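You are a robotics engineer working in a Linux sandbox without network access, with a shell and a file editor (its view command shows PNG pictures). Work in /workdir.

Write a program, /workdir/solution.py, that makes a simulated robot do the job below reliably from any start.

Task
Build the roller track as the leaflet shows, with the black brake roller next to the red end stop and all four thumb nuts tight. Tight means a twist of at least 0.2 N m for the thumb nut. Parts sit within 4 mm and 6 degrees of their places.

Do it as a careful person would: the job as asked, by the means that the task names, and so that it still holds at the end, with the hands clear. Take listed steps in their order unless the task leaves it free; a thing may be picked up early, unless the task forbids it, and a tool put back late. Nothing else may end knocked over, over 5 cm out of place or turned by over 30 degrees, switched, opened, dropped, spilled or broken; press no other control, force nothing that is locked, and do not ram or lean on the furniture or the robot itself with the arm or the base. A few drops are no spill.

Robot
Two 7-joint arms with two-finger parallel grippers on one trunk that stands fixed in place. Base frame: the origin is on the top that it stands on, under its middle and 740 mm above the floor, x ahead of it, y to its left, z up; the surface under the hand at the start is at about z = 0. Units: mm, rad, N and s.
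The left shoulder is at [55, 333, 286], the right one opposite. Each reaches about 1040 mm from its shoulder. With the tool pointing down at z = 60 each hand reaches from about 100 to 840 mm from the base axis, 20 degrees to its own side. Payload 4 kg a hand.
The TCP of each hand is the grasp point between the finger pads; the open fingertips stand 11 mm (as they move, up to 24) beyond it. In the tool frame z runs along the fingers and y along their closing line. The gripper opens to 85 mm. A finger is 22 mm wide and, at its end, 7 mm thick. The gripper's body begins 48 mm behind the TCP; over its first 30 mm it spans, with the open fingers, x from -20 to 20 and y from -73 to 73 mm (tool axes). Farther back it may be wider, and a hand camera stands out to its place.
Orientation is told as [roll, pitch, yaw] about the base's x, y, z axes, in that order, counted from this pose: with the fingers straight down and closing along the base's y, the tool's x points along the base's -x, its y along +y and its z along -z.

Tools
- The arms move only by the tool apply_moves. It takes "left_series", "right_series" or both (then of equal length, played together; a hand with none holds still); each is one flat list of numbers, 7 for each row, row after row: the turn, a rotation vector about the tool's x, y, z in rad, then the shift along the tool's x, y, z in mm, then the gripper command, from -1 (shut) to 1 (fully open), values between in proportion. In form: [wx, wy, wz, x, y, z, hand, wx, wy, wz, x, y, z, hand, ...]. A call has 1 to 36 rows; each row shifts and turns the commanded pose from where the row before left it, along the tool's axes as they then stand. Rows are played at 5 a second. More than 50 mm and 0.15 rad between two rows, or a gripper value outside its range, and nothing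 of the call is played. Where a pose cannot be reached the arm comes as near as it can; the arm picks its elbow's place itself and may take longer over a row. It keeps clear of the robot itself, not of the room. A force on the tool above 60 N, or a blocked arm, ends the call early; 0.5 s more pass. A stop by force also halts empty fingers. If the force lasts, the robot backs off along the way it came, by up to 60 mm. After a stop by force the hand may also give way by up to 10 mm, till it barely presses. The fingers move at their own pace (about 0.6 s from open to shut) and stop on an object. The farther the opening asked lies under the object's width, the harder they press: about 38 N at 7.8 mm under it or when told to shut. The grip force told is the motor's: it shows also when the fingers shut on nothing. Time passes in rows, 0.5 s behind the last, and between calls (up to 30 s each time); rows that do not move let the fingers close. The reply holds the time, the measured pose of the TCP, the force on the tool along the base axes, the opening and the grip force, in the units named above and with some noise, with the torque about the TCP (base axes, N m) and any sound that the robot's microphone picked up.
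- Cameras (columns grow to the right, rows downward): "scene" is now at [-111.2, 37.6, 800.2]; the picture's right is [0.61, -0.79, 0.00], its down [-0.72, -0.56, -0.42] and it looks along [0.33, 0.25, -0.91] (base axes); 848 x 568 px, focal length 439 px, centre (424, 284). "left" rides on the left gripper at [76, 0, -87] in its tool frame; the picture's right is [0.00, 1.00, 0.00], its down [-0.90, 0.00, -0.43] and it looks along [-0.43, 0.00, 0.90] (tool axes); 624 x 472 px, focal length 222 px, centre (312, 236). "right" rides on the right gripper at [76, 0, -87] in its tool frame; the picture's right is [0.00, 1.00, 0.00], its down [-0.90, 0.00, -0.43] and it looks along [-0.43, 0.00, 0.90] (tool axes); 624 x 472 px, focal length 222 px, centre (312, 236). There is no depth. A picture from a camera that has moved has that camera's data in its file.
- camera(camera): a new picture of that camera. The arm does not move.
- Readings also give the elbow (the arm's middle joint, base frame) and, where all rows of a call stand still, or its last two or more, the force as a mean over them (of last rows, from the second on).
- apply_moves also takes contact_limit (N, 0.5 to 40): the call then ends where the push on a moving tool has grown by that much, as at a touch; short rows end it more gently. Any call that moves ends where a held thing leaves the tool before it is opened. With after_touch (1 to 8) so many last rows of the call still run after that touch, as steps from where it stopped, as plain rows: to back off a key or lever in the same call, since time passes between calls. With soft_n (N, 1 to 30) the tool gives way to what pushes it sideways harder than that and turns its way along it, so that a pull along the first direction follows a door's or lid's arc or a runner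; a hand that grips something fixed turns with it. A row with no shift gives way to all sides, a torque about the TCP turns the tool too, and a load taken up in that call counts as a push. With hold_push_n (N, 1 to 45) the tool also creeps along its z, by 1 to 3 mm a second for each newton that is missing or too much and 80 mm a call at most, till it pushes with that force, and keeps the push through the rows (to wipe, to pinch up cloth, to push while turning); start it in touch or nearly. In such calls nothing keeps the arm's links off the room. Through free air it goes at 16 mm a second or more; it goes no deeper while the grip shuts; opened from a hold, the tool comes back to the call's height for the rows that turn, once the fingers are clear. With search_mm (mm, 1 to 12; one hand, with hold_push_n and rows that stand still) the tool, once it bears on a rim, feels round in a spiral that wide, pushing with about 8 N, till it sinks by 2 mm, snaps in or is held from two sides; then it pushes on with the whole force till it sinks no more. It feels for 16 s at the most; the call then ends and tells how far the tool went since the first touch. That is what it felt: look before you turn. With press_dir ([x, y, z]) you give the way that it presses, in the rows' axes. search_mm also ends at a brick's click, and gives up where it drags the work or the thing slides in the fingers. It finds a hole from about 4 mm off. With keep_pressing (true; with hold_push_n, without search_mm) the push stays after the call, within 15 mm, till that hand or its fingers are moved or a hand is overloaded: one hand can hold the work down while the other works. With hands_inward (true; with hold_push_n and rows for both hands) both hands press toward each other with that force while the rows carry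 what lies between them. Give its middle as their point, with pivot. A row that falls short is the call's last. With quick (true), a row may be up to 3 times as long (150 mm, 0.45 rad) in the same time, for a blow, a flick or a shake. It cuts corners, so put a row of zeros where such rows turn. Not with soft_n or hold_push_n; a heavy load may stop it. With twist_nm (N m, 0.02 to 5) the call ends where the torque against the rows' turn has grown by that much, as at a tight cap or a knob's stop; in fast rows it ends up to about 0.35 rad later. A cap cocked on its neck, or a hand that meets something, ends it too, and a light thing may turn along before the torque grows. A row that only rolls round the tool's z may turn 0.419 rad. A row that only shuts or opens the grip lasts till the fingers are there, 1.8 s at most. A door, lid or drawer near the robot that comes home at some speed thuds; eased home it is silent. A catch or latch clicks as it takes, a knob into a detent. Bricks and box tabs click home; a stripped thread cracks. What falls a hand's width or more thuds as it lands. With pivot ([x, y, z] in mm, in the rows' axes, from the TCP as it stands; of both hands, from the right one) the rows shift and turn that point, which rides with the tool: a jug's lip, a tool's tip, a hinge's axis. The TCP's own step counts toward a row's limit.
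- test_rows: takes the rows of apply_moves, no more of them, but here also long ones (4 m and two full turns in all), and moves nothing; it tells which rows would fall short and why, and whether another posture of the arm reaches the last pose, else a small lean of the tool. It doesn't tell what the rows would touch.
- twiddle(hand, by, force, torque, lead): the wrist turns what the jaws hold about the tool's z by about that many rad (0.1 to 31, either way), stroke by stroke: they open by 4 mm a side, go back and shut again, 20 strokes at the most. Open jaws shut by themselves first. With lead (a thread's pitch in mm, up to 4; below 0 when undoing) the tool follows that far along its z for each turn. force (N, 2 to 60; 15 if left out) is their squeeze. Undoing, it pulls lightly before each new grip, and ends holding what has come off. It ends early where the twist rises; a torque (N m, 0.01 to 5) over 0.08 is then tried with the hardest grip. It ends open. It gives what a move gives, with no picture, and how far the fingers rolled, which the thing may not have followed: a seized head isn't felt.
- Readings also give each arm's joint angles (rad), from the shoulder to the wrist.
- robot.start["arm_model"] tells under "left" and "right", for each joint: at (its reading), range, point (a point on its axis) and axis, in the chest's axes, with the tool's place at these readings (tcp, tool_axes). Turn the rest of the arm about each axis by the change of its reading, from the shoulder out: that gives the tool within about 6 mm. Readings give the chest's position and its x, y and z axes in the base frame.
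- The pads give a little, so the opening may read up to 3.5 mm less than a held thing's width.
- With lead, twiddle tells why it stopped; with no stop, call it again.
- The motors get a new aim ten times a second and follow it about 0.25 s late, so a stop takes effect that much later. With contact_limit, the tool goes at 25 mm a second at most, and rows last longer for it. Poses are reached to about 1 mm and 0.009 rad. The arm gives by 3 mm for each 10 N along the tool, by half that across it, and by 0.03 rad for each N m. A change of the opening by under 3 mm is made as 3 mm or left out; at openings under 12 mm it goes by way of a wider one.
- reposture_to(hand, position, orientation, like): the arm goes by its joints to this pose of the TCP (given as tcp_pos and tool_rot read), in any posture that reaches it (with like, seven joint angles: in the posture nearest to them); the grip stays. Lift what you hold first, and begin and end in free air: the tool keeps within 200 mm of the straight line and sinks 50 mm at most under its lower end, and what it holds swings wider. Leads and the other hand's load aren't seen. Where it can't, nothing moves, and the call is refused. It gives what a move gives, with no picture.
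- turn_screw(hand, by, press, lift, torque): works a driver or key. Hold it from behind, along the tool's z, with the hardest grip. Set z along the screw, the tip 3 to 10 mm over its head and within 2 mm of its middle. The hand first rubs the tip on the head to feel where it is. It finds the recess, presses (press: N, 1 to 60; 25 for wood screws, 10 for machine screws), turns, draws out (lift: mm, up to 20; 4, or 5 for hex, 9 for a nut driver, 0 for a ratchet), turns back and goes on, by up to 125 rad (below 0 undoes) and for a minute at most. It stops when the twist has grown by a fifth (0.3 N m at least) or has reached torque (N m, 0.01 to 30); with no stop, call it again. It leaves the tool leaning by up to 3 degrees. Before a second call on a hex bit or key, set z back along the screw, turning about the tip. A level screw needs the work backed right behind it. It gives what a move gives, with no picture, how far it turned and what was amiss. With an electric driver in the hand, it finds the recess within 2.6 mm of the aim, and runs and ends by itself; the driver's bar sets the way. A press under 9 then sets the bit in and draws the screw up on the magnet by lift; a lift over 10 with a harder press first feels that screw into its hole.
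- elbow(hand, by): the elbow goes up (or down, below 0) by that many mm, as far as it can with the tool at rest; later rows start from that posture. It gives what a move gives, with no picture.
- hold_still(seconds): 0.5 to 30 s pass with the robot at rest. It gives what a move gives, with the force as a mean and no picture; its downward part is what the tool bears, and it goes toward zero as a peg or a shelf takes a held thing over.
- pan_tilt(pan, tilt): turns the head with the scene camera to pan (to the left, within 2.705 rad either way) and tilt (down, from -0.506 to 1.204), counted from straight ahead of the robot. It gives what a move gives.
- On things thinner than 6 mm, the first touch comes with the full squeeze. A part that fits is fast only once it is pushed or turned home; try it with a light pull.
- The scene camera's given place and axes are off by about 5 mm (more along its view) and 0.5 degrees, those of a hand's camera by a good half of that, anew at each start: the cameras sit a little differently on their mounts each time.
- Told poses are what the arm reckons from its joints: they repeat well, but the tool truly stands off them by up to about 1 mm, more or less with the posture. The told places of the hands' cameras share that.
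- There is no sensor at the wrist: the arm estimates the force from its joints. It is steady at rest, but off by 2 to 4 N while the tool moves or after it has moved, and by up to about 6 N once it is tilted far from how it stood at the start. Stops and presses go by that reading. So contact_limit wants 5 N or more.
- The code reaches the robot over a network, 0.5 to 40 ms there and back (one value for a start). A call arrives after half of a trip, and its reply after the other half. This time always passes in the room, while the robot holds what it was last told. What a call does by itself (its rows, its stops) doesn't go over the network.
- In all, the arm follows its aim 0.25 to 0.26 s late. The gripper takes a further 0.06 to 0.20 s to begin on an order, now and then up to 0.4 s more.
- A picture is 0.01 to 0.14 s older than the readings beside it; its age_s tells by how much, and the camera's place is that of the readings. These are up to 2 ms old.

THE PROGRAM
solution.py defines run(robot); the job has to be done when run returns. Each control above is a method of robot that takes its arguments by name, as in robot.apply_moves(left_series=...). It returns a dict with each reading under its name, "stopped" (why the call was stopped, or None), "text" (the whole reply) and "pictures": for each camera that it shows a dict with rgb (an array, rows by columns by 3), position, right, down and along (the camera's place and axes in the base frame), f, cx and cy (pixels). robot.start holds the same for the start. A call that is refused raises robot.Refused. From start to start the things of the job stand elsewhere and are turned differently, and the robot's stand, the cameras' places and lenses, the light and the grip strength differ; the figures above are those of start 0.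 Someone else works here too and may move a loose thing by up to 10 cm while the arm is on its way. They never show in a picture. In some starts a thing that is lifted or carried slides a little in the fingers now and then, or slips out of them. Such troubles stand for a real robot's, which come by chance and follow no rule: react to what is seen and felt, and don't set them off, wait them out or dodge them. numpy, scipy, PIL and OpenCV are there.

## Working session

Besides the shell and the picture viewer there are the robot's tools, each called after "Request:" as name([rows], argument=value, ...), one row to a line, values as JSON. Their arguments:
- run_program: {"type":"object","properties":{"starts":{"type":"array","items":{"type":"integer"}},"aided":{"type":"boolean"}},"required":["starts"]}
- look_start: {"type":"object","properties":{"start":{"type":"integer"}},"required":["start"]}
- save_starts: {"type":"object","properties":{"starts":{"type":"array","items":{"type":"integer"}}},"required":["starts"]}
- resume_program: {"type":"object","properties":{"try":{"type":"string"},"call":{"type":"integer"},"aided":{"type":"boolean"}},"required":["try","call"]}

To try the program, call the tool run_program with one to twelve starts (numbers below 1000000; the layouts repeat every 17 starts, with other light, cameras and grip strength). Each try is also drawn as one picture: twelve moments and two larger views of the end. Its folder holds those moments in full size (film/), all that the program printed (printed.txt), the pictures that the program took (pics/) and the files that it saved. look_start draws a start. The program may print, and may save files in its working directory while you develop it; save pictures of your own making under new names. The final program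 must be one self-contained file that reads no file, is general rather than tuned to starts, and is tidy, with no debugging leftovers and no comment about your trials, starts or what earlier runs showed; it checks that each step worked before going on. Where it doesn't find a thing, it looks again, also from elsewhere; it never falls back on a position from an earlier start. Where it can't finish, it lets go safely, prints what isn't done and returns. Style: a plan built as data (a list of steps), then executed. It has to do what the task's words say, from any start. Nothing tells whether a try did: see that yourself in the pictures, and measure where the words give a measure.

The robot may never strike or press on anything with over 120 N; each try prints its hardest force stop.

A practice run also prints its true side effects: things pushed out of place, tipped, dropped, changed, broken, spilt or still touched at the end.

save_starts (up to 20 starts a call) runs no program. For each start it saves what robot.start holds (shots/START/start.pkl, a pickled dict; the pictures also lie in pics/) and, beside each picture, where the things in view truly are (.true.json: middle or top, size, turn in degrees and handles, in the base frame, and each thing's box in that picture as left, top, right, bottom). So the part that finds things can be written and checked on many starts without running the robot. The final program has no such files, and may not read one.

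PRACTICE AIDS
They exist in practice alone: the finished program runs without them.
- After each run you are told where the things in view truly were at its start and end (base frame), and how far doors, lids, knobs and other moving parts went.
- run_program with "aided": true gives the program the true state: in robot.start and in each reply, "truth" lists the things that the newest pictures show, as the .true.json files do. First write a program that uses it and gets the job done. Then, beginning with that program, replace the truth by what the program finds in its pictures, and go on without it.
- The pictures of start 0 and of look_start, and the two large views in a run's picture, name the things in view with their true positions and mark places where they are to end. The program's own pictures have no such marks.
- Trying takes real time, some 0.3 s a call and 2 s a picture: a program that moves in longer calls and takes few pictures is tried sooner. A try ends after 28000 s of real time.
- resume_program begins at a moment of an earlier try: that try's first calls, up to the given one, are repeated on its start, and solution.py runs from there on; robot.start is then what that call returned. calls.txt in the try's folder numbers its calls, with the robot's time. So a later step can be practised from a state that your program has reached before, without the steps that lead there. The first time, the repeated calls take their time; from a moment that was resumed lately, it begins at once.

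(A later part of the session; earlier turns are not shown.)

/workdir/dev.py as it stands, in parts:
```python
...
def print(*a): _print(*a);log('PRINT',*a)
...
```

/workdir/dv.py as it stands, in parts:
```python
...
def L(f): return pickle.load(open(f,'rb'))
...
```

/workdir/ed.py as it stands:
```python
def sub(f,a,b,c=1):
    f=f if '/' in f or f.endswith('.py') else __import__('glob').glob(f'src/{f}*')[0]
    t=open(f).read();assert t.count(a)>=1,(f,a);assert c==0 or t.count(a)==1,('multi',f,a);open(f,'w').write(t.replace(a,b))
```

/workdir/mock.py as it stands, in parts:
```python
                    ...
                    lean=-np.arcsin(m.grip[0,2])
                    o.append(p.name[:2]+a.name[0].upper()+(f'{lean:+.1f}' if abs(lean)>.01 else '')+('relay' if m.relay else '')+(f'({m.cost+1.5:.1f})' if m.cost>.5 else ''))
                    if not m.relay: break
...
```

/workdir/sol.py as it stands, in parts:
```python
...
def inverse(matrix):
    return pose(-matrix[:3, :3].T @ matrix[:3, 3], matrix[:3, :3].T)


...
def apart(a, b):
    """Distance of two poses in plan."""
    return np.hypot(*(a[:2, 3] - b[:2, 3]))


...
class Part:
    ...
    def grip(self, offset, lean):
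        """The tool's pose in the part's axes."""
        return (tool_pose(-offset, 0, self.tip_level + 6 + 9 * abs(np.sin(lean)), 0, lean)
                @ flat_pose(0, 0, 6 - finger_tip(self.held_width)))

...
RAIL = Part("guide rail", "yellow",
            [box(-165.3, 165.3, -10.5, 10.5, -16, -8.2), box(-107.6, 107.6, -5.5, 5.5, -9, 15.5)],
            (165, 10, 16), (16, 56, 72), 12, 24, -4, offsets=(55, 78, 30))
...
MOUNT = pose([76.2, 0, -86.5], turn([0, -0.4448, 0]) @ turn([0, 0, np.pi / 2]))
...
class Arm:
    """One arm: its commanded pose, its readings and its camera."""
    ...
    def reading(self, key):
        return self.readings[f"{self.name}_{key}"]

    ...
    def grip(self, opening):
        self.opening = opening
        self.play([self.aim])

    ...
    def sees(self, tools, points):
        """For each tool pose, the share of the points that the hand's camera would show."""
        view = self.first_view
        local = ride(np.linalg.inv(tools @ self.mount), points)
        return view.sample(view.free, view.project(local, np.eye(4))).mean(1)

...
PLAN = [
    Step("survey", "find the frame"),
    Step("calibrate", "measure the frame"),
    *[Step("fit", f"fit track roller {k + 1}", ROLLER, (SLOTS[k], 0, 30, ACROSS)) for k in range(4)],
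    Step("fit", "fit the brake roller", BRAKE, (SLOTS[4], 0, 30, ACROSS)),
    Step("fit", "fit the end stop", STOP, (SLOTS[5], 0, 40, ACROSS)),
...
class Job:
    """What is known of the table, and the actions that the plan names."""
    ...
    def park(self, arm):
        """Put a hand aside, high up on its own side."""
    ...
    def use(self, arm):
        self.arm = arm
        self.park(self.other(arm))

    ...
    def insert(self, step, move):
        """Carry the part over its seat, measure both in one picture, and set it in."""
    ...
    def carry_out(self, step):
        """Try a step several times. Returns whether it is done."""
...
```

View /workdir/v/a.png

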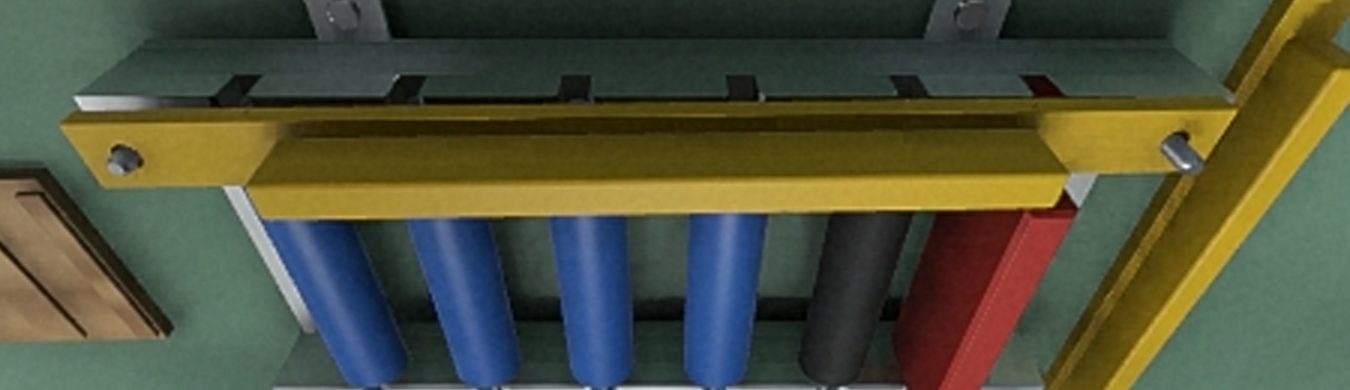

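```bash
cd /workdir && cat > /tmp/e2.py <<'E'
import sys; sys.path.insert(0,'/workdir')
from ed import sub
sub('60','''            self.use(arm)
            arm.opening, arm.mount, views[arm] = 85, MOUNT, []
''','''            self.use(arm)
            if arm.is_wound_up:
                self.park(arm)
            arm.opening, arm.mount, views[arm] = 85, MOUNT, []
''')
sub('50','''    # Around its shoulder the hand''','''    def sees_end(self, part, grip, margin):
        """Whether the camera would show a held part's end. A rail's sides alone don't tell where along it the grip is."""
        return part is not RAIL or self.sees(grip[None], np.array([[-part.half[0] - margin, 0, -8]]))[0] > 0.5

    # Around its shoulder the hand''')
sub('60','''        for arm, (grip, awkward) in product(self.arms, part.grips):
''','''        for arm, (grip, awkward) in product(self.arms, part.grips):
            if not arm.sees_end(part, grip, 10):
                continue
''')
sub('60','''        if apart(arm.tool @ arm.load[1], move.lying) > 15:
''','''        if apart(arm.tool @ arm.load[1], move.lying) > 15 or not arm.sees_end(part, inverse(arm.load[1]), 4):
''')
sub('15','offsets=(55, 78, 30))','offsets=(55, 66, 78))')
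E
python3 /tmp/e2.py && python3 build.py && sed -i "s/o.append(p.name\[:2\]+a.name\[0\].upper()+/o.append(p.name[:2]+a.name[0].upper()+(f'@{-m.grip[0,3]:.0f}' if p is RAIL else '')+/" mock.py && (V=1 python3 mock.py | sed -E 's/ cal[^ ]*//g; s/ tr[^ ]*//g; s/ler\[.*\| / | /') && cat > t45.py <<'E'
from dv import *
class R:
    def __init__(s,n): s.start=L(f'shots/{n}/start.pkl')
fs=[];ok=defaultdict(list)
for n in range(2000,2060):
    J=Job(R(n))
    for a in J.arms:
        fs.append(R(n).start['pictures'][a.name]['f'])
        for off in RAIL.offsets:
            for lean in RAIL.leans:
                g=RAIL.grip(off,lean);ok[off,lean].append(max([m for m in range(-20,60) if a.sees_end(RAIL,g,m)],default=-99))
print(min(fs),max(fs))
for k,v in ok.items(): print(k,min(v),max(v))
E
python3 t45.py; ls *.py | tr '\n' ' '; cat build.py
```

```text
0 brL-0.2 enL-0.2 guL@55 guL@70-0.2(2.8) thL [l4.8] thL [l4.8] thL-0.2 [r2.2] thR-0.4 [r2.2]  | rows 733 gap 26 top 116 high 337 2s
1 brR-0.2 enR guR@55 guR@55 thR [r4.8] thR-0.2 [r4.8] thR-0.4 [l2.2] th missing [l2.2]  | rows 731 gap 26 top 116 high 368 3s
2 brL enL guL@55 guL@70-0.2 thL-0.2 [l2.8-0.4] thL [l4.8] thL+0.2 [l2.2] thR(2.7) [r2.2]  | rows 721 gap 7 top 115 high 367 2s
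3 brL enR guR@55 guL@55 thL+0.2 [r4.8] thR [r4.8] thL-0.4(2.5) [l2.2] thL-0.4(2.7) [l2.3]  | rows 820 gap 24 top 116 high 362 2s
4 brL enL-0.2 guL@55 guL@70-0.2 thL [l4.8] thL [l4.8] thL-0.4 [r2.2] thR-0.2 [r2.2]  | rows 696 gap 28 top 116 high 330 2s
5 brL-0.4(2.0) enL-0.2 guL@55 guL@70-0.2(3.2) thL [l4.8] thL [l4.8] thL-0.4 [r1.3+0.4] thR-0.2 [r2.2]  | rows 705 gap 12 top 116 high 330 3s
6 brL-0.2 enL-0.2 guL@55 guL@55 thL [l4.8] thL [l4.8] thR-0.2 [r1.1+0.4] thR-0.4 [r2.3]  | rows 738 gap 29 top 116 high 330 2s
7 brL enL guL@55 guL@55 thL-0.4 [r4.8] thR+0.2 [l4.8] thL [l2.2] thL-0.4 [l2.2]  | rows 725 gap 28 top 116 high 339 2s
8 brL enL guL@55 guR@55 thR-0.4 [l3.0-0.4] thL [l4.8] thL [l2.2] thL+0.2 [l2.2]  | rows 718 gap 16 top 116 high 367 2s
9 brL-0.4(2.4) enL guL@55 guL@55 thL-0.2 [r4.8] thR [r2.6] thR-0.2 [r2.2] thL-0.4(2.3) [l2.3]  | rows 778 gap 17 top 116 high 330 2s
10 brL-0.2 enL guL@55 guL@55 thL-0.2 [r4.8] thR [r4.8] thR-0.2 [r2.2] thL-0.4(2.6) [l2.3]  | rows 681 gap 23 top 116 high 330 2s
11 brL enL guL@55 guL@55 thL-0.4 [r4.8] thL-0.2(2.1) [l4.8] thL+0.4 [l2.2] thL-0.4 [l2.3]  | rows 703 gap 27 top 116 high 330 2s
12 brL enL guL@55 guL@55 thL-0.2 [l4.8] thL-0.4 [l4.8] thL-0.4 [r2.2] thR+0.4 [l2.3]  | rows 728 gap 29 top 116 high 346 2s
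13 brL-0.2 enR guR@55 guR@55 thR-0.2 [r4.8] thL-0.4(2.7) [l4.8] thL-0.4 [l2.3] thL-0.4(2.1) [l2.2]  | rows 784 gap 27 top 116 high 330 2s
14 brR enR guR@55 guR@55(2.5) thR-0.2 [r4.8] thR [r4.8] thR [r2.2] thR [r2.3]  | rows 635 gap 21 top 115 high 520 2s
15 brR enR guR@55 guR@55 thR [r3.3] thR [r4.8] thR [r2.1] thR [r2.2]  | rows 679 gap 18 top 114 high 520 2s
16 brL enR guR@55 guL@48+0.4(2.4) thR [r4.8] thR-0.4 [r4.8] thR-0.4 [l2.2] thL-0.4(2.4) [l2.3]  | rows 807 gap 22 top 116 high 355 2s
221.6 221.6
(55, 0.0) 11 11
(55, -0.2) 2 2
(55, 0.2) 27 27
(55, -0.4) -2 -2
(55, 0.4) 55 55
(66, 0.0) 22 22
(66, -0.2) 13 13
(66, 0.2) 38 38
(66, -0.4) 9 9
(66, 0.4) 59 59
(78, 0.0) 34 34
(78, -0.2) 25 25
(78, 0.2) 50 50
(78, -0.4) 21 21
(78, 0.4) 59 59
_e.py _res.py _spots.py _t.py _t2.py a1.py a2.py a3.py a4.py a5.py a6.py a7.py a8.py build.py cs.py dev.py dv.py e1.py ed.py ev.py fv.py geo.py lay.py lint.py m1.py mock.py mont.py res.py sol.py solution.py solution_final1.py solution_final2.py solution_final3.py t1.py t10.py t11.py t12.py t13.py t14.py t15.py t16.py t17.py t18.py t19.py t2.py t20.py t21.py t22.py t23.py t24.py t25.py t26.py t27.py t28.py t29.py t3.py t30.py t31.py t32.py t33.py t4.py t40.py t41.py t42.py t43.py t44.py t45.py t5.py t6.py t7.py t8.py t9.py x1.py x10.py x11.py x12.py x2.py x3.py x4.py x5.py x6.py x7.py x8.py x9.py xlib.py import glob,sys
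t=''.join(open(f).read() for f in sorted(glob.glob('src/*.py'))).rstrip()+'\n'
open('sol.py','w').write(t)
if len(sys.argv)>1:
    open('solution.py','w').write(t+''.join('\n\n'+open(f).read() for f in sys.argv[1:] if f!='final'))
```

```bash
cd /workdir && cat > x13.py <<'E'
_Job_travel = Job.travel
def _travel(self, arm, goal):
    _Job_travel(self, arm, goal)
    print('  travel', arm.name, np.round(arm.aim[:3, 3]), np.round(arm.reading("joint angles"), 1), np.round(arm.reading("elbow")), 'REACH' * ("out of reach" in arm.readings["text"]), arm.readings["time_s"])
Job.travel = _travel
_unwind = Arm.unwind
def unwind(self):
    print('  unwind', self.name, np.round(self.aim[:3, 3]), np.round(self.reading("joint angles"), 1))
    _unwind(self)
Arm.unwind = unwind

def run(robot):
    job = Job(robot)
    for step in PLAN[:2]:
        print(step.text, job.carry_out(step))
E
python3 build.py x13.py
```

```text
(no output)
```

Request:
run_program(starts=[1048,2000,2009,2024,2092,2101,2104,137], aided=true)

```text
start 1048: the program ran to its end; ended at 45 s after 21 calls; force stops 0; side effects: none; picture: runs/077_start1048/film.png
truly, at the start (base frame, mm): track roller middle [382.0, 505.0, 22.0], turned 80.0 degrees; track roller middle [375.0, 463.0, 22.0], turned 80.0 degrees; track roller middle [360.0, 378.0, 22.0], turned 80.0 degrees; track roller middle [353.0, 336.0, 22.0], turned 80.0 degrees; brake roller middle [368.0, 426.0, 22.0], turned 80.0 degrees; end stop middle [393.0, -277.0, 26.0], turned -87.0 degrees; guide rail middle [345.0, -145.0, 16.0], turned -5.0 degrees; guide rail middle [379.0, -211.0, 16.0], turned 2.0 degrees; thumb nut middle [63.0, -101.0, 8.0], turned -158.0 degrees; thumb nut middle [71.0, -208.0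, 8.0], turned -167.0 degrees; thumb nut middle [157.0, -234.0, 8.0], turned 103.0 degrees; thumb nut middle [185.0, -290.0, 8.0], turned -103.0 degrees; roller rest middle [368.0, 423.0, 6.0], turned -100.0 degrees; leaflet middle [592.0, 201.0, 133.0], turned -88.0 degrees
truly, at the end (base frame, mm): track roller middle [382.0, 505.0, 22.0], turned 80.0 degrees; track roller middle [375.0, 463.0, 22.0], turned 80.0 degrees; track roller middle [360.0, 378.0, 22.0], turned 80.0 degrees; track roller middle [353.0, 336.0, 22.0], turned 80.0 degrees; brake roller middle [368.0, 426.0, 22.0], turned 80.0 degrees; end stop middle [393.0, -277.0, 26.0], turned -87.0 degrees; guide rail middle [345.0, -145.0, 16.0], turned -5.0 degrees; guide rail middle [379.0, -211.0, 16.0], turned 2.0 degrees; thumb nut middle [63.0, -101.0, 8.0], turned -158.0 degrees; thumb nut middle [71.0, -208.0, 8.0], turned -167.0 degrees; thumb nut middle [157.0, -234.0, 8.0], turned 103.0 degrees; thumb nut middle [185.0, -290.0, 8.0], turned -103.0 degrees; narrow label roll middle [405.0, -605.0, 37.0], turned 0.0 degrees; print head middle [305.0, -605.0, 19.0], turned -90.0 degrees; platen roller middle [229.0, -603.0, 17.0], turned 0.0 degrees; spare printer base middle [301.0, -820.0, 28.0], turned -90.0 degrees
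find the frame True
  travel left [292. 692. 330.] [ 1.3 -0.6  1.8  1.5  0.6  1.5  1.4] [ 14. 547. 644.]  5.0
  unwind left [292. 692. 330.] [ 1.3 -0.6  1.8  1.5  0.6  1.5  1.4]
  travel left [292. 692. 330.] [-1.2  0.3 -0.3  1.4  0.1  1.4  1.9] [101. 447. 688.]  16.4
  travel right [304.  77. 150.] [1.3 0.5 0.1 1.8 0.4 0.8 1.5] [ 117. -126.  650.]  18.3
  travel right [304. 147. 150.] [ 1.3  0.9  0.3  1.  -0.1  1.6  0.5] [155.  -4. 535.]  21.2
  travel right [304.  77. 150.] [ 1.2  0.7  0.6  1.4 -0.6  1.4 -0.5] [176. -67. 593.]  24.3
  travel right [304.  77. 150.] [ 1.6  0.7  0.9  1.7 -0.6  1.1 -1.4] [ 61. -58. 607.]  26.6
  travel right [ 292. -692.  330.] [-0.2  0.6  1.4  1.5 -0.6  1.6 -1.4] [ 282. -378.  640.]  32.1
  travel left [304.  77. 150.] [ 0.4  0.4 -0.8  2.2  0.9  0.8  1.1] [205. 272. 677.]  36.5
  travel left [304.  77. 150.] [ 0.   0.3 -0.8  2.2  0.1  0.5  0.7] [200. 337. 683.]  39.6
  travel left [304.  77. 150.] [ 0.4  0.5 -0.3  1.8 -0.1  1.1 -0.6] [253. 243. 650.]  42.7
  travel left [234.  77. 150.] [ 1.5  0.3  0.4  2.1  0.1  0.9 -2.2] [ 82. 191. 682.]  45.3
measure the frame True

start 2000: the program ran to its end; ended at 35 s after 18 calls; force stops 0; side effects: none; picture: runs/077_start2000/film.png
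truly, at the start (base frame, mm): track roller middle [382.0, 506.0, 22.0], turned 80.0 degrees; track roller middle [375.0, 463.0, 22.0], turned 80.0 degrees; track roller middle [360.0, 378.0, 22.0], turned 80.0 degrees; track roller middle [353.0, 336.0, 22.0], turned 80.0 degrees; brake roller middle [368.0, 426.0, 22.0], turned 80.0 degrees; end stop middle [393.0, -277.0, 26.0], turned -87.0 degrees; guide rail middle [345.0, -145.0, 16.0], turned -5.0 degrees; guide rail middle [379.0, -211.0, 16.0], turned 2.0 degrees; thumb nut middle [63.0, -101.0, 8.0], turned -158.0 degrees; thumb nut middle [71.0, -208.0, 8.0], turned -167.0 degrees; thumb nut middle [157.0, -234.0, 8.0], turned 104.0 degrees; thumb nut middle [185.0, -289.0, 8.0], turned -103.0 degrees; roller rest middle [368.0, 423.0, 6.0], turned -100.0 degrees; leaflet middle [592.0, 201.0, 133.0], turned -88.0 degrees
truly, at the end (base frame, mm): track roller middle [382.0, 506.0, 22.0], turned 80.0 degrees; track roller middle [375.0, 463.0, 22.0], turned 80.0 degrees; track roller middle [360.0, 378.0, 22.0], turned 80.0 degrees; track roller middle [353.0, 336.0, 22.0], turned 80.0 degrees; brake roller middle [368.0, 426.0, 22.0], turned 80.0 degrees; end stop middle [393.0, -277.0, 26.0], turned -87.0 degrees; guide rail middle [345.0, -145.0, 16.0], turned -5.0 degrees; guide rail middle [379.0, -211.0, 16.0], turned 2.0 degrees; thumb nut middle [63.0, -101.0, 8.0], turned -158.0 degrees; thumb nut middle [71.0, -208.0, 8.0], turned -167.0 degrees; thumb nut middle [157.0, -234.0, 8.0], turned 104.0 degrees; thumb nut middle [185.0, -289.0, 8.0], turned -103.0 degrees; narrow label roll middle [405.0, -605.0, 37.0], turned 0.0 degrees; print head middle [305.0, -605.0, 19.0], turned -90.0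 degrees; platen roller middle [229.0, -602.0, 17.0], turned 0.0 degrees; spare printer base middle [301.0, -820.0, 28.0], turned -90.0 degrees
find the frame True
  travel left [292. 692. 330.] [-1.5  0.4 -0.8  1.4  0.3  1.4  1.7] [ 61. 481. 679.]  5.0
  travel right [300.  77. 150.] [1.3 0.5 0.  1.8 0.4 0.8 1.4] [ 123. -130.  651.]  6.9
  travel right [300. 147. 150.] [ 1.3  0.9  0.3  1.  -0.1  1.6  0.5] [159.  -9. 539.]  9.8
  travel right [300.  77. 150.] [ 1.2  0.7  0.5  1.5 -0.6  1.4 -0.5] [179. -72. 596.]  13.0
  travel right [300.  77. 150.] [ 1.6  0.7  0.9  1.7 -0.6  1.1 -1.4] [ 64. -65. 613.]  15.3
  travel right [ 292. -692.  330.] [-0.2  0.5  1.4  1.5 -0.5  1.6 -1.4] [ 279. -378.  642.]  21.4
  travel left [300.  77. 150.] [ 0.3  0.5 -1.1  2.2  1.   0.9  1. ] [242. 285. 663.]  25.9
  travel left [300.  77. 150.] [-0.1  0.4 -1.   2.2  0.4  0.5  0.5] [223. 363. 672.]  29.0
  travel left [300.  77. 150.] [ 0.3  0.6 -0.5  1.8  0.   1.1 -0.7] [272. 270. 645.]  32.1
  travel left [230.  77. 150.] [ 1.3  0.3  0.1  2.1  0.2  0.9 -2.3] [104. 206. 685.]  34.7
measure the frame True

start 2009: the program ran to its end; ended at 46 s after 21 calls; force stops 0; side effects: none; picture: runs/077_start2009/film.png
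truly, at the start (base frame, mm): track roller middle [414.0, 470.0, 22.0], turned 85.0 degrees; track roller middle [411.0, 427.0, 22.0], turned 85.0 degrees; track roller middle [403.0, 342.0, 22.0], turned 85.0 degrees; track roller middle [399.0, 299.0, 22.0], turned 85.0 degrees; brake roller middle [407.0, 390.0, 22.0], turned 85.0 degrees; end stop middle [447.0, -269.0, 26.0], turned -79.0 degrees; guide rail middle [430.0, 21.0, 16.0], turned 86.0 degrees; guide rail middle [189.0, -197.0, 16.0], turned -176.0 degrees; thumb nut middle [156.0, -314.0, 8.0], turned -166.0 degrees; thumb nut middle [150.0, -375.0, 8.0], turned -51.0 degrees; thumb nut middle [315.0, -262.0, 8.0], turned 99.0 degrees; thumb nut middle [422.0, -330.0, 8.0], turned -145.0 degrees; leaflet middle [592.0, 33.0, 133.0], turned -97.0 degrees; roller rest middle [407.0, 387.0, 6.0], turned -95.0 degrees
truly, at the end (base frame, mm): track roller middle [414.0, 470.0, 22.0], turned 85.0 degrees; track roller middle [411.0, 427.0, 22.0], turned 85.0 degrees; track roller middle [403.0, 342.0, 22.0], turned 85.0 degrees; track roller middle [399.0, 299.0, 22.0], turned 85.0 degrees; brake roller middle [407.0, 390.0, 22.0], turned 85.0 degrees; end stop middle [447.0, -269.0, 26.0], turned -79.0 degrees; guide rail middle [430.0, 21.0, 16.0], turned 86.0 degrees; guide rail middle [189.0, -197.0, 16.0], turned -176.0 degrees; thumb nut middle [156.0, -314.0, 8.0], turned -166.0 degrees; thumb nut middle [150.0, -375.0, 8.0], turned -51.0 degrees; thumb nut middle [315.0, -262.0, 8.0], turned 99.0 degrees; thumb nut middle [422.0, -330.0, 8.0], turned -145.0 degrees; narrow label roll middle [405.0, -605.0, 37.0], turned 0.0 degrees; print head middle [305.0, -605.0, 19.0], turned -90.0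 degrees; platen roller middle [229.0, -602.0, 17.0], turned 0.0 degrees; spare printer base middle [301.0, -820.0, 28.0], turned -90.0 degrees
find the frame True
  travel left [292. 692. 330.] [ 1.3 -0.5  1.8  1.5  0.5  1.5  1.5] [ 19. 536. 651.]  5.1
  unwind left [292. 692. 330.] [ 1.3 -0.5  1.8  1.5  0.5  1.5  1.5]
  travel left [292. 692. 330.] [-1.2  0.3 -0.2  1.4  0.1  1.4  1.9] [103. 447. 688.]  16.5
  travel right [300.  69. 150.] [1.3 0.5 0.  1.8 0.5 0.8 1.4] [ 126. -135.  653.]  18.3
  travel right [300. 139. 150.] [ 1.3  0.9  0.3  1.  -0.   1.5  0.5] [160. -15. 547.]  21.2
  travel right [300.  69. 150.] [ 1.1  0.7  0.5  1.5 -0.6  1.3 -0.5] [182. -81. 602.]  24.4
  travel right [300.  69. 150.] [ 1.6  0.6  0.8  1.7 -0.5  1.1 -1.4] [ 72. -73. 619.]  26.8
  travel right [ 292. -692.  330.] [-0.2  0.5  1.4  1.5 -0.5  1.6 -1.4] [ 278. -379.  643.]  32.2
  travel left [300.  69. 150.] [ 0.5  0.4 -0.8  2.2  0.9  0.8  1.1] [204. 266. 676.]  36.5
  travel left [300.  69. 150.] [ 0.   0.4 -0.8  2.2  0.1  0.5  0.7] [203. 334. 682.]  39.7
  travel left [300.  69. 150.] [ 0.5  0.5 -0.3  1.8 -0.1  1.1 -0.6] [252. 239. 649.]  42.9
  travel left [230.  69. 150.] [ 1.5  0.3  0.4  2.1  0.1  0.9 -2.2] [ 80. 187. 681.]  45.6
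measure the frame True

start 2024: the program ran to its end; ended at 54 s after 22 calls; force stops 0; side effects: none; picture: runs/077_start2024/film.png
truly, at the start (base frame, mm): track roller middle [195.0, 293.0, 22.0], turned 128.0 degrees; track roller middle [222.0, 259.0, 22.0], turned 128.0 degrees; track roller middle [275.0, 191.0, 22.0], turned 128.0 degrees; track roller middle [301.0, 157.0, 22.0], turned 128.0 degrees; brake roller middle [245.0, 229.0, 22.0], turned 128.0 degrees; end stop middle [390.0, -455.0, 26.0], turned -90.0 degrees; guide rail middle [340.0, -345.0, 16.0], turned 0.0 degrees; guide rail middle [361.0, -405.0, 16.0], turned 5.0 degrees; thumb nut middle [281.0, -558.0, 8.0], turned -59.0 degrees; thumb nut middle [271.0, -484.0, 8.0], turned 89.0 degrees; thumb nut middle [224.0, -502.0, 8.0], turned -28.0 degrees; leaflet middle [581.0, -93.0, 133.0], turned -99.0 degrees; network card middle [380.0, -650.0, 26.0], turned -90.0 degrees; roll guide middle [285.0, -625.0, 27.0], turned -90.0 degrees; roll guide middle [285.0, -675.0, 27.0], turned -90.0 degrees
truly, at the end (base frame, mm): track roller middle [195.0, 293.0, 22.0], turned 128.0 degrees; track roller middle [222.0, 259.0, 22.0], turned 128.0 degrees; track roller middle [275.0, 191.0, 22.0], turned 128.0 degrees; track roller middle [301.0, 157.0, 22.0], turned 128.0 degrees; brake roller middle [245.0, 229.0, 22.0], turned 128.0 degrees; end stop middle [390.0, -455.0, 26.0], turned -90.0 degrees; guide rail middle [340.0, -345.0, 16.0], turned 0.0 degrees; guide rail middle [361.0, -405.0, 16.0], turned 5.0 degrees; thumb nut middle [72.0, -459.0, 8.0], turned -122.0 degrees; thumb nut middle [281.0, -558.0, 8.0], turned -59.0 degrees; thumb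 nut middle [271.0, -484.0, 8.0], turned 89.0 degrees; thumb nut middle [224.0, -502.0, 8.0], turned -28.0 degrees; leaflet middle [581.0, -93.0, 133.0], turned -99.0 degrees; roll guide middle [285.0, -675.0, 27.0], turned -90.0 degrees; roll guide middle [285.0, -625.0, 27.0], turned -90.0 degrees; network card middle [380.0, -650.0, 26.0], turned -90.0 degrees
find the frame True
  travel left [292. 692. 330.] [-0.8  0.3  0.3  1.4 -0.1  1.4  2. ] [145. 420. 688.]  5.5
  travel right [ 133. -754.  330.] [ 0.9 -0.5  1.8  1.5  0.5  1.5  1.5] [ -61. -506.  648.]  10.2
  unwind right [ 133. -754.  330.] [ 0.9 -0.5  1.8  1.5  0.5  1.5  1.5]
  travel right [ 133. -754.  330.] [-1.5  0.3 -0.2  1.4  0.1  1.4  1.9] [  59. -454.  688.]  21.4
  travel right [ 304. -123.  150.] [ 0.2  0.3 -0.9  2.3  0.9  0.8  1.1] [ 190. -305.  685.]  26.3
  travel right [304. -53. 150.] [ 0.6  0.6 -0.6  1.7  0.5  1.3  0.2] [ 264. -199.  630.]  29.3
  travel right [ 304. -123.  150.] [ 0.3  0.5 -0.3  1.9 -0.1  1.1 -0.6] [ 243. -280.  661.]  32.6
  travel right [ 304. -123.  150.] [ 1.1  0.4  0.3  2.   0.1  1.  -2.4] [ 138. -196.  677.]  35.7
  travel right [ 292. -692.  330.] [-0.4  0.4  0.9  1.5 -0.3  1.5 -1.7] [ 198. -397.  678.]  39.8
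  travel left [ 304. -123.  150.] [ 0.9  0.7 -0.7  1.6  0.9  1.1  1.1] [245. 127. 605.]  45.3
  travel left [ 304. -123.  150.] [ 0.6  0.6 -0.6  1.7  0.3  0.7  0.2] [252. 203. 638.]  48.4
  travel left [ 304. -123.  150.] [ 0.8  0.8 -0.2  1.3 -0.1  1.3 -0.9] [270. 119. 583.]  51.6
  travel left [ 304. -123.  150.] [ 1.2  0.6  0.2  1.5 -0.1  1.  -1.9] [162. 104. 626.]  53.9
measure the frame True

start 2092: the program ran to its end; ended at 55 s after 22 calls; force stops 0; side effects: none; picture: runs/077_start2092/film.png
truly, at the start (base frame, mm): track roller middle [196.0, 293.0, 22.0], turned 128.0 degrees; track roller middle [222.0, 259.0, 22.0], turned 128.0 degrees; track roller middle [275.0, 191.0, 22.0], turned 128.0 degrees; track roller middle [301.0, 157.0, 22.0], turned 128.0 degrees; brake roller middle [245.0, 229.0, 22.0], turned 128.0 degrees; end stop middle [390.0, -455.0, 26.0], turned -90.0 degrees; guide rail middle [340.0, -345.0, 16.0], turned 0.0 degrees; guide rail middle [360.0, -405.0, 16.0], turned 5.0 degrees; thumb nut middle [281.0, -558.0, 8.0], turned -59.0 degrees; thumb nut middle [271.0, -484.0, 8.0], turned 89.0 degrees; thumb nut middle [224.0, -503.0, 8.0], turned -28.0 degrees; leaflet middle [581.0, -93.0, 133.0], turned -99.0 degrees
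truly, at the end (base frame, mm): track roller middle [196.0, 293.0, 22.0], turned 128.0 degrees; track roller middle [222.0, 259.0, 22.0], turned 128.0 degrees; track roller middle [275.0, 191.0, 22.0], turned 128.0 degrees; track roller middle [301.0, 157.0, 22.0], turned 128.0 degrees; brake roller middle [245.0, 229.0, 22.0], turned 128.0 degrees; end stop middle [390.0, -455.0, 26.0], turned -90.0 degrees; guide rail middle [340.0, -345.0, 16.0], turned 0.0 degrees; guide rail middle [360.0, -405.0, 16.0], turned 5.0 degrees; thumb nut middle [72.0, -459.0, 8.0], turned -122.0 degrees; thumb nut middle [281.0, -558.0, 8.0], turned -59.0 degrees; thumb nut middle [271.0, -484.0, 8.0], turned 89.0 degrees; thumb nut middle [224.0, -503.0, 8.0], turned -28.0 degrees; leaflet middle [581.0, -93.0, 133.0], turned -99.0 degrees; roll guide middle [285.0, -675.0, 27.0], turned -90.0 degrees; roll guide middle [285.0, -625.0, 27.0], turned -90.0 degrees; network card middle [380.0, -650.0, 26.0], turned -90.0 degrees
find the frame True
  travel left [292. 692. 330.] [-0.5  0.3  0.7  1.5 -0.2  1.4  2.1] [173. 406. 684.]  5.9
  travel right [ 133. -754.  330.] [ 0.9 -0.6  1.8  1.5  0.6  1.6  1.4] [ -71. -513.  642.]  10.6
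  unwind right [ 133. -754.  330.] [ 0.9 -0.6  1.8  1.5  0.6  1.6  1.4]
  travel right [ 133. -754.  330.] [-1.5  0.3 -0.2  1.4  0.1  1.4  1.9] [  57. -454.  688.]  21.7
  travel right [ 308. -127.  150.] [ 0.2  0.3 -0.9  2.3  0.9  0.8  1.1] [ 197. -304.  683.]  26.6
  travel right [308. -57. 150.] [ 0.6  0.6 -0.6  1.7  0.5  1.3  0.2] [ 268. -199.  627.]  29.5
  travel right [ 308. -127.  150.] [ 0.3  0.5 -0.3  1.9 -0.1  1.1 -0.6] [ 248. -281.  659.]  32.9
  travel right [ 308. -127.  150.] [ 1.   0.4  0.2  2.   0.1  0.9 -2.4] [ 147. -196.  675.]  36.0
  travel right [ 292. -692.  330.] [-0.4  0.4  0.9  1.5 -0.3  1.4 -1.7] [ 194. -397.  679.]  40.9
  travel left [ 308. -127.  150.] [ 1.   0.7 -0.5  1.6  0.8  1.   1.2] [207. 120. 619.]  46.2
  travel left [ 308. -197.  150.] [ 1.   0.8 -0.3  1.2  0.2  1.2  0.3] [230.  83. 581.]  49.1
  travel left [ 308. -127.  150.] [ 0.9  0.8 -0.   1.2 -0.2  1.3 -0.8] [252. 101. 582.]  52.2
  travel left [ 308. -127.  150.] [ 1.3  0.6  0.3  1.5 -0.2  1.  -1.8] [144.  90. 621.]  54.5
measure the frame True

start 2101: the program ran to its end; ended at 45 s after 21 calls; force stops 0; side effects: none; picture: runs/077_start2101/film.png
truly, at the start (base frame, mm): track roller middle [342.0, 493.0, 22.0], turned 65.0 degrees; track roller middle [324.0, 454.0, 22.0], turned 65.0 degrees; track roller middle [287.0, 376.0, 22.0], turned 65.0 degrees; track roller middle [269.0, 337.0, 22.0], turned 65.0 degrees; brake roller middle [308.0, 420.0, 22.0], turned 65.0 degrees; end stop middle [396.0, -285.0, 26.0], turned -56.0 degrees; guide rail middle [340.0, -145.0, 16.0], turned 0.0 degrees; guide rail middle [340.0, -197.0, 16.0], turned 0.0 degrees; thumb nut middle [124.0, -137.0, 8.0], turned 79.0 degrees; thumb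 nut middle [162.0, -331.0, 8.0], turned 64.0 degrees; thumb nut middle [254.0, -263.0, 8.0], turned 118.0 degrees; thumb nut middle [472.0, -405.0, 8.0], turned -88.0 degrees; leaflet middle [560.0, 98.0, 133.0], turned -91.0 degrees; roller rest middle [307.0, 417.0, 6.0], turned -115.0 degrees
truly, at the end (base frame, mm): track roller middle [342.0, 493.0, 22.0], turned 65.0 degrees; track roller middle [324.0, 454.0, 22.0], turned 65.0 degrees; track roller middle [287.0, 376.0, 22.0], turned 65.0 degrees; track roller middle [269.0, 337.0, 22.0], turned 65.0 degrees; brake roller middle [308.0, 420.0, 22.0], turned 65.0 degrees; end stop middle [396.0, -285.0, 26.0], turned -56.0 degrees; guide rail middle [340.0, -145.0, 16.0], turned 0.0 degrees; guide rail middle [340.0, -197.0, 16.0], turned 0.0 degrees; thumb nut middle [124.0, -137.0, 8.0], turned 79.0 degrees; thumb nut middle [162.0, -331.0, 8.0], turned 64.0 degrees; thumb nut middle [254.0, -263.0, 8.0], turned 118.0 degrees; thumb nut middle [472.0, -405.0, 8.0], turned -88.0 degrees; leaflet middle [560.0, 98.0, 133.0], turned -91.0 degrees; narrow label roll middle [405.0, -605.0, 37.0], turned 0.0 degrees; print head middle [305.0, -605.0, 19.0], turned -90.0 degrees; platen roller middle [229.0, -603.0, 17.0], turned 0.0 degrees
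find the frame True
  travel left [292. 692. 330.] [ 1.3 -0.6  1.7  1.5  0.6  1.6  1.4] [ 11. 555. 638.]  5.0
  unwind left [292. 692. 330.] [ 1.3 -0.6  1.7  1.5  0.6  1.6  1.4]
  travel left [292. 692. 330.] [-1.2  0.3 -0.2  1.4  0.1  1.4  1.9] [104. 444. 689.]  16.2
  travel right [308.  73. 150.] [ 1.1  0.5 -0.2  1.9  0.6  0.7  1.6] [ 159. -163.  659.]  18.1
  travel right [308. 143. 150.] [1.2 0.9 0.1 1.  0.1 1.6 0.4] [187. -21. 542.]  21.4
  travel right [308.  73. 150.] [ 1.   0.7  0.3  1.4 -0.5  1.3 -0.6] [203. -94. 603.]  24.6
  travel right [308.  73. 150.] [ 1.5  0.6  0.7  1.7 -0.4  1.  -1.6] [ 95. -87. 627.]  26.9
  travel right [ 292. -692.  330.] [-0.2  0.5  1.3  1.5 -0.5  1.5 -1.5] [ 262. -381.  652.]  32.1
  travel left [308.  73. 150.] [ 0.4  0.4 -0.8  2.2  0.9  0.8  1.1] [209. 270. 675.]  36.4
  travel left [308.  73. 150.] [ 0.   0.4 -0.8  2.2  0.1  0.5  0.7] [204. 335. 681.]  39.5
  travel left [308.  73. 150.] [ 0.5  0.5 -0.3  1.8 -0.1  1.1 -0.6] [254. 241. 648.]  42.7
  travel left [238.  73. 150.] [ 1.5  0.3  0.4  2.1  0.1  0.9 -2.2] [ 82. 186. 681.]  45.3
measure the frame True

start 2104: the program ran to its end; ended at 48 s after 21 calls; force stops 0; side effects: none; picture: runs/077_start2104/film.png
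truly, at the start (base frame, mm): track roller middle [296.0, 423.0, 22.0], turned 99.0 degrees; track roller middle [303.0, 380.0, 22.0], turned 99.0 degrees; track roller middle [317.0, 295.0, 22.0], turned 99.0 degrees; track roller middle [324.0, 253.0, 22.0], turned 99.0 degrees; brake roller middle [309.0, 343.0, 22.0], turned 99.0 degrees; end stop middle [410.0, -323.0, 26.0], turned -91.0 degrees; guide rail middle [217.0, -187.0, 16.0], turned -4.0 degrees; guide rail middle [351.0, -252.0, 16.0], turned -2.0 degrees; thumb nut middle [12.0, -216.0, 8.0], turned -61.0 degrees; thumb nut middle [145.0, -283.0, 8.0], turned 163.0 degrees; thumb nut middle [161.0, -351.0, 8.0], turned 99.0 degrees; thumb nut middle [265.0, -345.0, 8.0], turned 106.0 degrees; leaflet middle [559.0, 61.0, 133.0], turned -89.0 degrees; roller rest middle [310.0, 340.0, 6.0], turned -81.0 degrees
truly, at the end (base frame, mm): track roller middle [296.0, 423.0, 22.0], turned 99.0 degrees; track roller middle [303.0, 380.0, 22.0], turned 99.0 degrees; track roller middle [317.0, 295.0, 22.0], turned 99.0 degrees; track roller middle [324.0, 253.0, 22.0], turned 99.0 degrees; brake roller middle [309.0, 343.0, 22.0], turned 99.0 degrees; end stop middle [410.0, -323.0, 26.0], turned -91.0 degrees; guide rail middle [217.0, -187.0, 16.0], turned -4.0 degrees; guide rail middle [351.0, -252.0, 16.0], turned -2.0 degrees; thumb nut middle [12.0, -216.0, 8.0], turned -61.0 degrees; thumb nut middle [145.0, -283.0, 8.0], turned 163.0 degrees; thumb nut middle [161.0, -351.0, 8.0], turned 99.0 degrees; thumb nut middle [265.0, -345.0, 8.0], turned 106.0 degrees; narrow label roll middle [355.0, -655.0, 37.0], turned 0.0 degrees; leaflet middle [559.0, 61.0, 133.0], turned -89.0 degrees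; print head middle [255.0, -655.0, 19.0], turned -90.0 degrees; parts board middle [280.0, -655.0, 6.0], turned -90.0 degrees
find the frame True
  travel left [133. 754. 330.] [ 0.9 -0.7  1.5  1.5  0.7  1.7  1.3] [-104.  549.  606.]  5.6
  unwind left [133. 754. 330.] [ 0.9 -0.7  1.5  1.5  0.7  1.7  1.3]
  travel left [133. 754. 330.] [-1.5  0.3 -0.2  1.4  0.1  1.4  1.9] [ 57. 454. 688.]  16.8
  travel right [256.  29. 150.] [ 1.2  0.4 -0.2  2.   0.6  0.8  1.2] [ 132. -173.  670.]  18.9
  travel right [256.  29. 150.] [ 0.8  0.3 -0.2  2.1 -0.2  0.5  0.7] [ 154. -232.  684.]  22.1
  travel right [256.  29. 150.] [ 1.1  0.6  0.3  1.7 -0.4  1.2 -0.5] [ 174. -128.  637.]  25.2
  travel right [256.  29. 150.] [ 1.5  0.5  0.6  1.9 -0.4  0.9 -1.6] [  76. -136.  659.]  27.6
  travel right [ 292. -692.  330.] [-0.2  0.5  1.3  1.5 -0.5  1.5 -1.5] [ 260. -381.  653.]  33.4
  travel left [256.  29. 150.] [ 0.5  0.5 -1.   2.2  1.   0.9  1.1] [221. 249. 666.]  38.7
  travel left [256. -41. 150.] [ 0.8  0.7 -0.6  1.5  0.4  1.4  0. ] [254. 127. 600.]  42.1
  travel left [256.  29. 150.] [ 0.5  0.5 -0.3  1.8 -0.1  1.  -0.8] [238. 236. 656.]  45.3
  travel left [256.  29. 150.] [ 1.   0.3 -0.   2.   0.   0.8 -2. ] [142. 223. 684.]  47.7
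measure the frame True

start 137: the program ran to its end; ended at 54 s after 22 calls; force stops 0; side effects: none; picture: runs/077_start137/film.png
truly, at the start (base frame, mm): track roller middle [195.0, 293.0, 22.0], turned 128.0 degrees; track roller middle [222.0, 259.0, 22.0], turned 128.0 degrees; track roller middle [275.0, 191.0, 22.0], turned 128.0 degrees; track roller middle [301.0, 157.0, 22.0], turned 128.0 degrees; brake roller middle [245.0, 229.0, 22.0], turned 128.0 degrees; end stop middle [390.0, -455.0, 26.0], turned -90.0 degrees; guide rail middle [340.0, -345.0, 16.0], turned 0.0 degrees; guide rail middle [361.0, -405.0, 16.0], turned 5.0 degrees; thumb nut middle [281.0, -558.0, 8.0], turned -59.0 degrees; thumb nut middle [271.0, -484.0, 8.0], turned 89.0 degrees; thumb nut middle [224.0, -502.0, 8.0], turned -28.0 degrees; leaflet middle [581.0, -93.0, 133.0], turned -99.0 degrees; network card middle [380.0, -650.0, 26.0], turned -90.0 degrees; roll guide middle [285.0, -625.0, 27.0], turned -90.0 degrees; roll guide middle [285.0, -675.0, 27.0], turned -90.0 degrees
truly, at the end (base frame, mm): track roller middle [195.0, 293.0, 22.0], turned 128.0 degrees; track roller middle [222.0, 259.0, 22.0], turned 128.0 degrees; track roller middle [275.0, 191.0, 22.0], turned 128.0 degrees; track roller middle [301.0, 157.0, 22.0], turned 128.0 degrees; brake roller middle [245.0, 229.0, 22.0], turned 128.0 degrees; end stop middle [390.0, -455.0, 26.0], turned -90.0 degrees; guide rail middle [340.0, -345.0, 16.0], turned 0.0 degrees; guide rail middle [361.0, -405.0, 16.0], turned 5.0 degrees; thumb nut middle [72.0, -459.0, 8.0], turned -122.0 degrees; thumb nut middle [281.0, -558.0, 8.0], turned -59.0 degrees; thumb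 nut middle [271.0, -484.0, 8.0], turned 89.0 degrees; thumb nut middle [224.0, -502.0, 8.0], turned -28.0 degrees; leaflet middle [581.0, -93.0, 133.0], turned -99.0 degrees; roll guide middle [285.0, -675.0, 27.0], turned -90.0 degrees; roll guide middle [285.0, -625.0, 27.0], turned -90.0 degrees; network card middle [380.0, -650.0, 26.0], turned -90.0 degrees
find the frame True
  travel left [292. 692. 330.] [-0.8  0.3  0.3  1.5 -0.1  1.4  2. ] [142. 421. 689.]  5.7
  travel right [ 133. -754.  330.] [ 0.9 -0.5  1.8  1.5  0.5  1.5  1.5] [ -60. -507.  649.]  10.6
  unwind right [ 133. -754.  330.] [ 0.9 -0.5  1.8  1.5  0.5  1.5  1.5]
  travel right [ 133. -754.  330.] [-1.6  0.3 -0.2  1.4  0.1  1.4  1.9] [  56. -452.  688.]  21.8
  travel right [ 308. -127.  150.] [ 0.2  0.3 -0.9  2.3  1.   0.8  1.1] [ 196. -304.  683.]  26.8
  travel right [308. -57. 150.] [ 0.6  0.6 -0.6  1.7  0.5  1.3  0.2] [ 264. -198.  629.]  29.7
  travel right [ 308. -127.  150.] [ 0.3  0.5 -0.3  1.9 -0.1  1.1 -0.6] [ 245. -283.  661.]  33.1
  travel right [ 308. -127.  150.] [ 1.1  0.4  0.3  2.   0.1  0.9 -2.4] [ 141. -193.  675.]  36.3
  travel right [ 292. -692.  330.] [-0.4  0.4  0.9  1.5 -0.3  1.5 -1.7] [ 198. -396.  678.]  40.4
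  travel left [ 308. -127.  150.] [ 0.8  0.7 -0.7  1.6  0.9  1.2  1.1] [250. 127. 602.]  45.8
  travel left [ 308. -197.  150.] [ 0.9  0.8 -0.5  1.2  0.4  1.2  0.2] [263.  94. 569.]  48.8
  travel left [ 308. -127.  150.] [ 0.8  0.8 -0.3  1.2 -0.1  1.3 -0.9] [283. 125. 578.]  51.9
  travel left [ 308. -127.  150.] [ 1.1  0.6  0.1  1.5 -0.   1.  -1.9] [175. 108. 624.]  54.3
measure the frame True
```

```bash
cd /workdir && cp solution_final3.py solution.py && (python3 mock.py $(seq 2000 2069) > /tmp/m1.txt 2>&1 &) ; python3 mock.py $(seq 2070 2139) > /tmp/m2.txt 2>&1; sleep 15; cat /tmp/m1.txt /tmp/m2.txt | wc -l; cat /tmp/m1.txt /tmp/m2.txt | grep -v '^[0-9]* \[\] ' | head; cat /tmp/m1.txt /tmp/m2.txt | sed -E 's/.*gap (-?[0-9]+).*/\1/' | sort -n | head -5 | tr '\n' ' '
python3 - <<'E'
import re,collections,numpy as np
d=collections.defaultdict(list)
for l in open('/tmp/su1.txt').readlines()+open('/tmp/su2.txt').readlines():
    m=re.match(r'(\d+) (\d+) .*frame \[ *(-?\d+)\. +(-?\d+)\. *\] (\S+) leaf \[ *(-?\d+)\. +(-?\d+)\. *\] (\S+) wall (\d+)',l)
    d[int(m[1])].append([float(x) for x in m.groups()[2:]])
np.set_printoptions(suppress=True,precision=2,linewidth=200)
print()
for k in sorted(d): a=np.array(d[k]);print(k,len(a),np.median(a,0),a.max(0)-a.min(0))
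E
```

```text
140
4 7 7 7 7 
0 8 [304.   368.    -1.57 524.   392.     0.   729.  ] [ 8.   12.    0.   12.    4.    0.03 24.  ]
1 8 [ 308.   -128.     -1.57  486.    -76.     -0.14  732.  ] [ 8.   16.    0.    8.   12.    0.03 20.  ]
2 8 [304.   272.    -1.57 480.   376.     0.07 728.  ] [ 8.  8.  0.  8. 12.  0. 12.]
3 8 [304.    76.    -1.57 496.    44.    -0.1  728.  ] [ 8. 12.  0.  4. 12.  0. 16.]
4 8 [304.   420.    -1.57 464.   488.     0.   728.  ] [ 8.    8.    0.    8.    4.    0.03 20.  ]
5 8 [254.   418.    -1.57 408.   468.     0.07 676.  ] [ 8.   20.    0.    8.    8.    0.04 16.  ]
6 8 [304.   464.    -1.57 512.   580.    -0.03 726.  ] [ 8.  8.  0.  4.  8.  0. 12.]
7 8 [304.   174.    -1.57 472.   198.     0.24 728.  ] [ 8. 12.  0.  8.  8.  0. 16.]
8 8 [302.   272.    -1.57 478.   308.    -0.03 728.  ] [ 8. 12.  0.  4.  8.  0.  8.]
9 8 [302.    72.    -1.57 452.    58.     0.21 728.  ] [ 8.   12.    0.04  8.    8.    0.03 23.  ]
10 8 [308.    72.    -1.57 466.   104.    -0.03 738.  ] [ 8.    8.    0.    4.    8.    0.03 20.  ]
11 9 [304.    76.    -1.57 496.   196.     0.03 724.  ] [ 8.  8.  0.  8.  8.  0. 12.]
12 9 [304.   512.    -1.57 492.   592.     0.03 728.  ] [ 4.   16.    0.03  8.   12.    0.03  8.  ]
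13 9 [252.    28.    -1.57 464.    60.     0.   676.  ] [ 8.    4.    0.    8.   12.    0.03  8.  ]
14 9 [ 304.   -156.     -0.8   456.     -4.      0.77  606.  ] [ 4.    8.    0.03  8.   12.    0.03 18.  ]
15 8 [ 308.   -158.     -0.77  448.      8.      0.8   600.5 ] [ 20.    28.     0.03  12.     8.     0.03 601.  ]
16 8 [306.   -24.    -1.57 516.   -42.     0.   730.  ] [ 8. 16.  0.  4.  8.  0. 12.]
```

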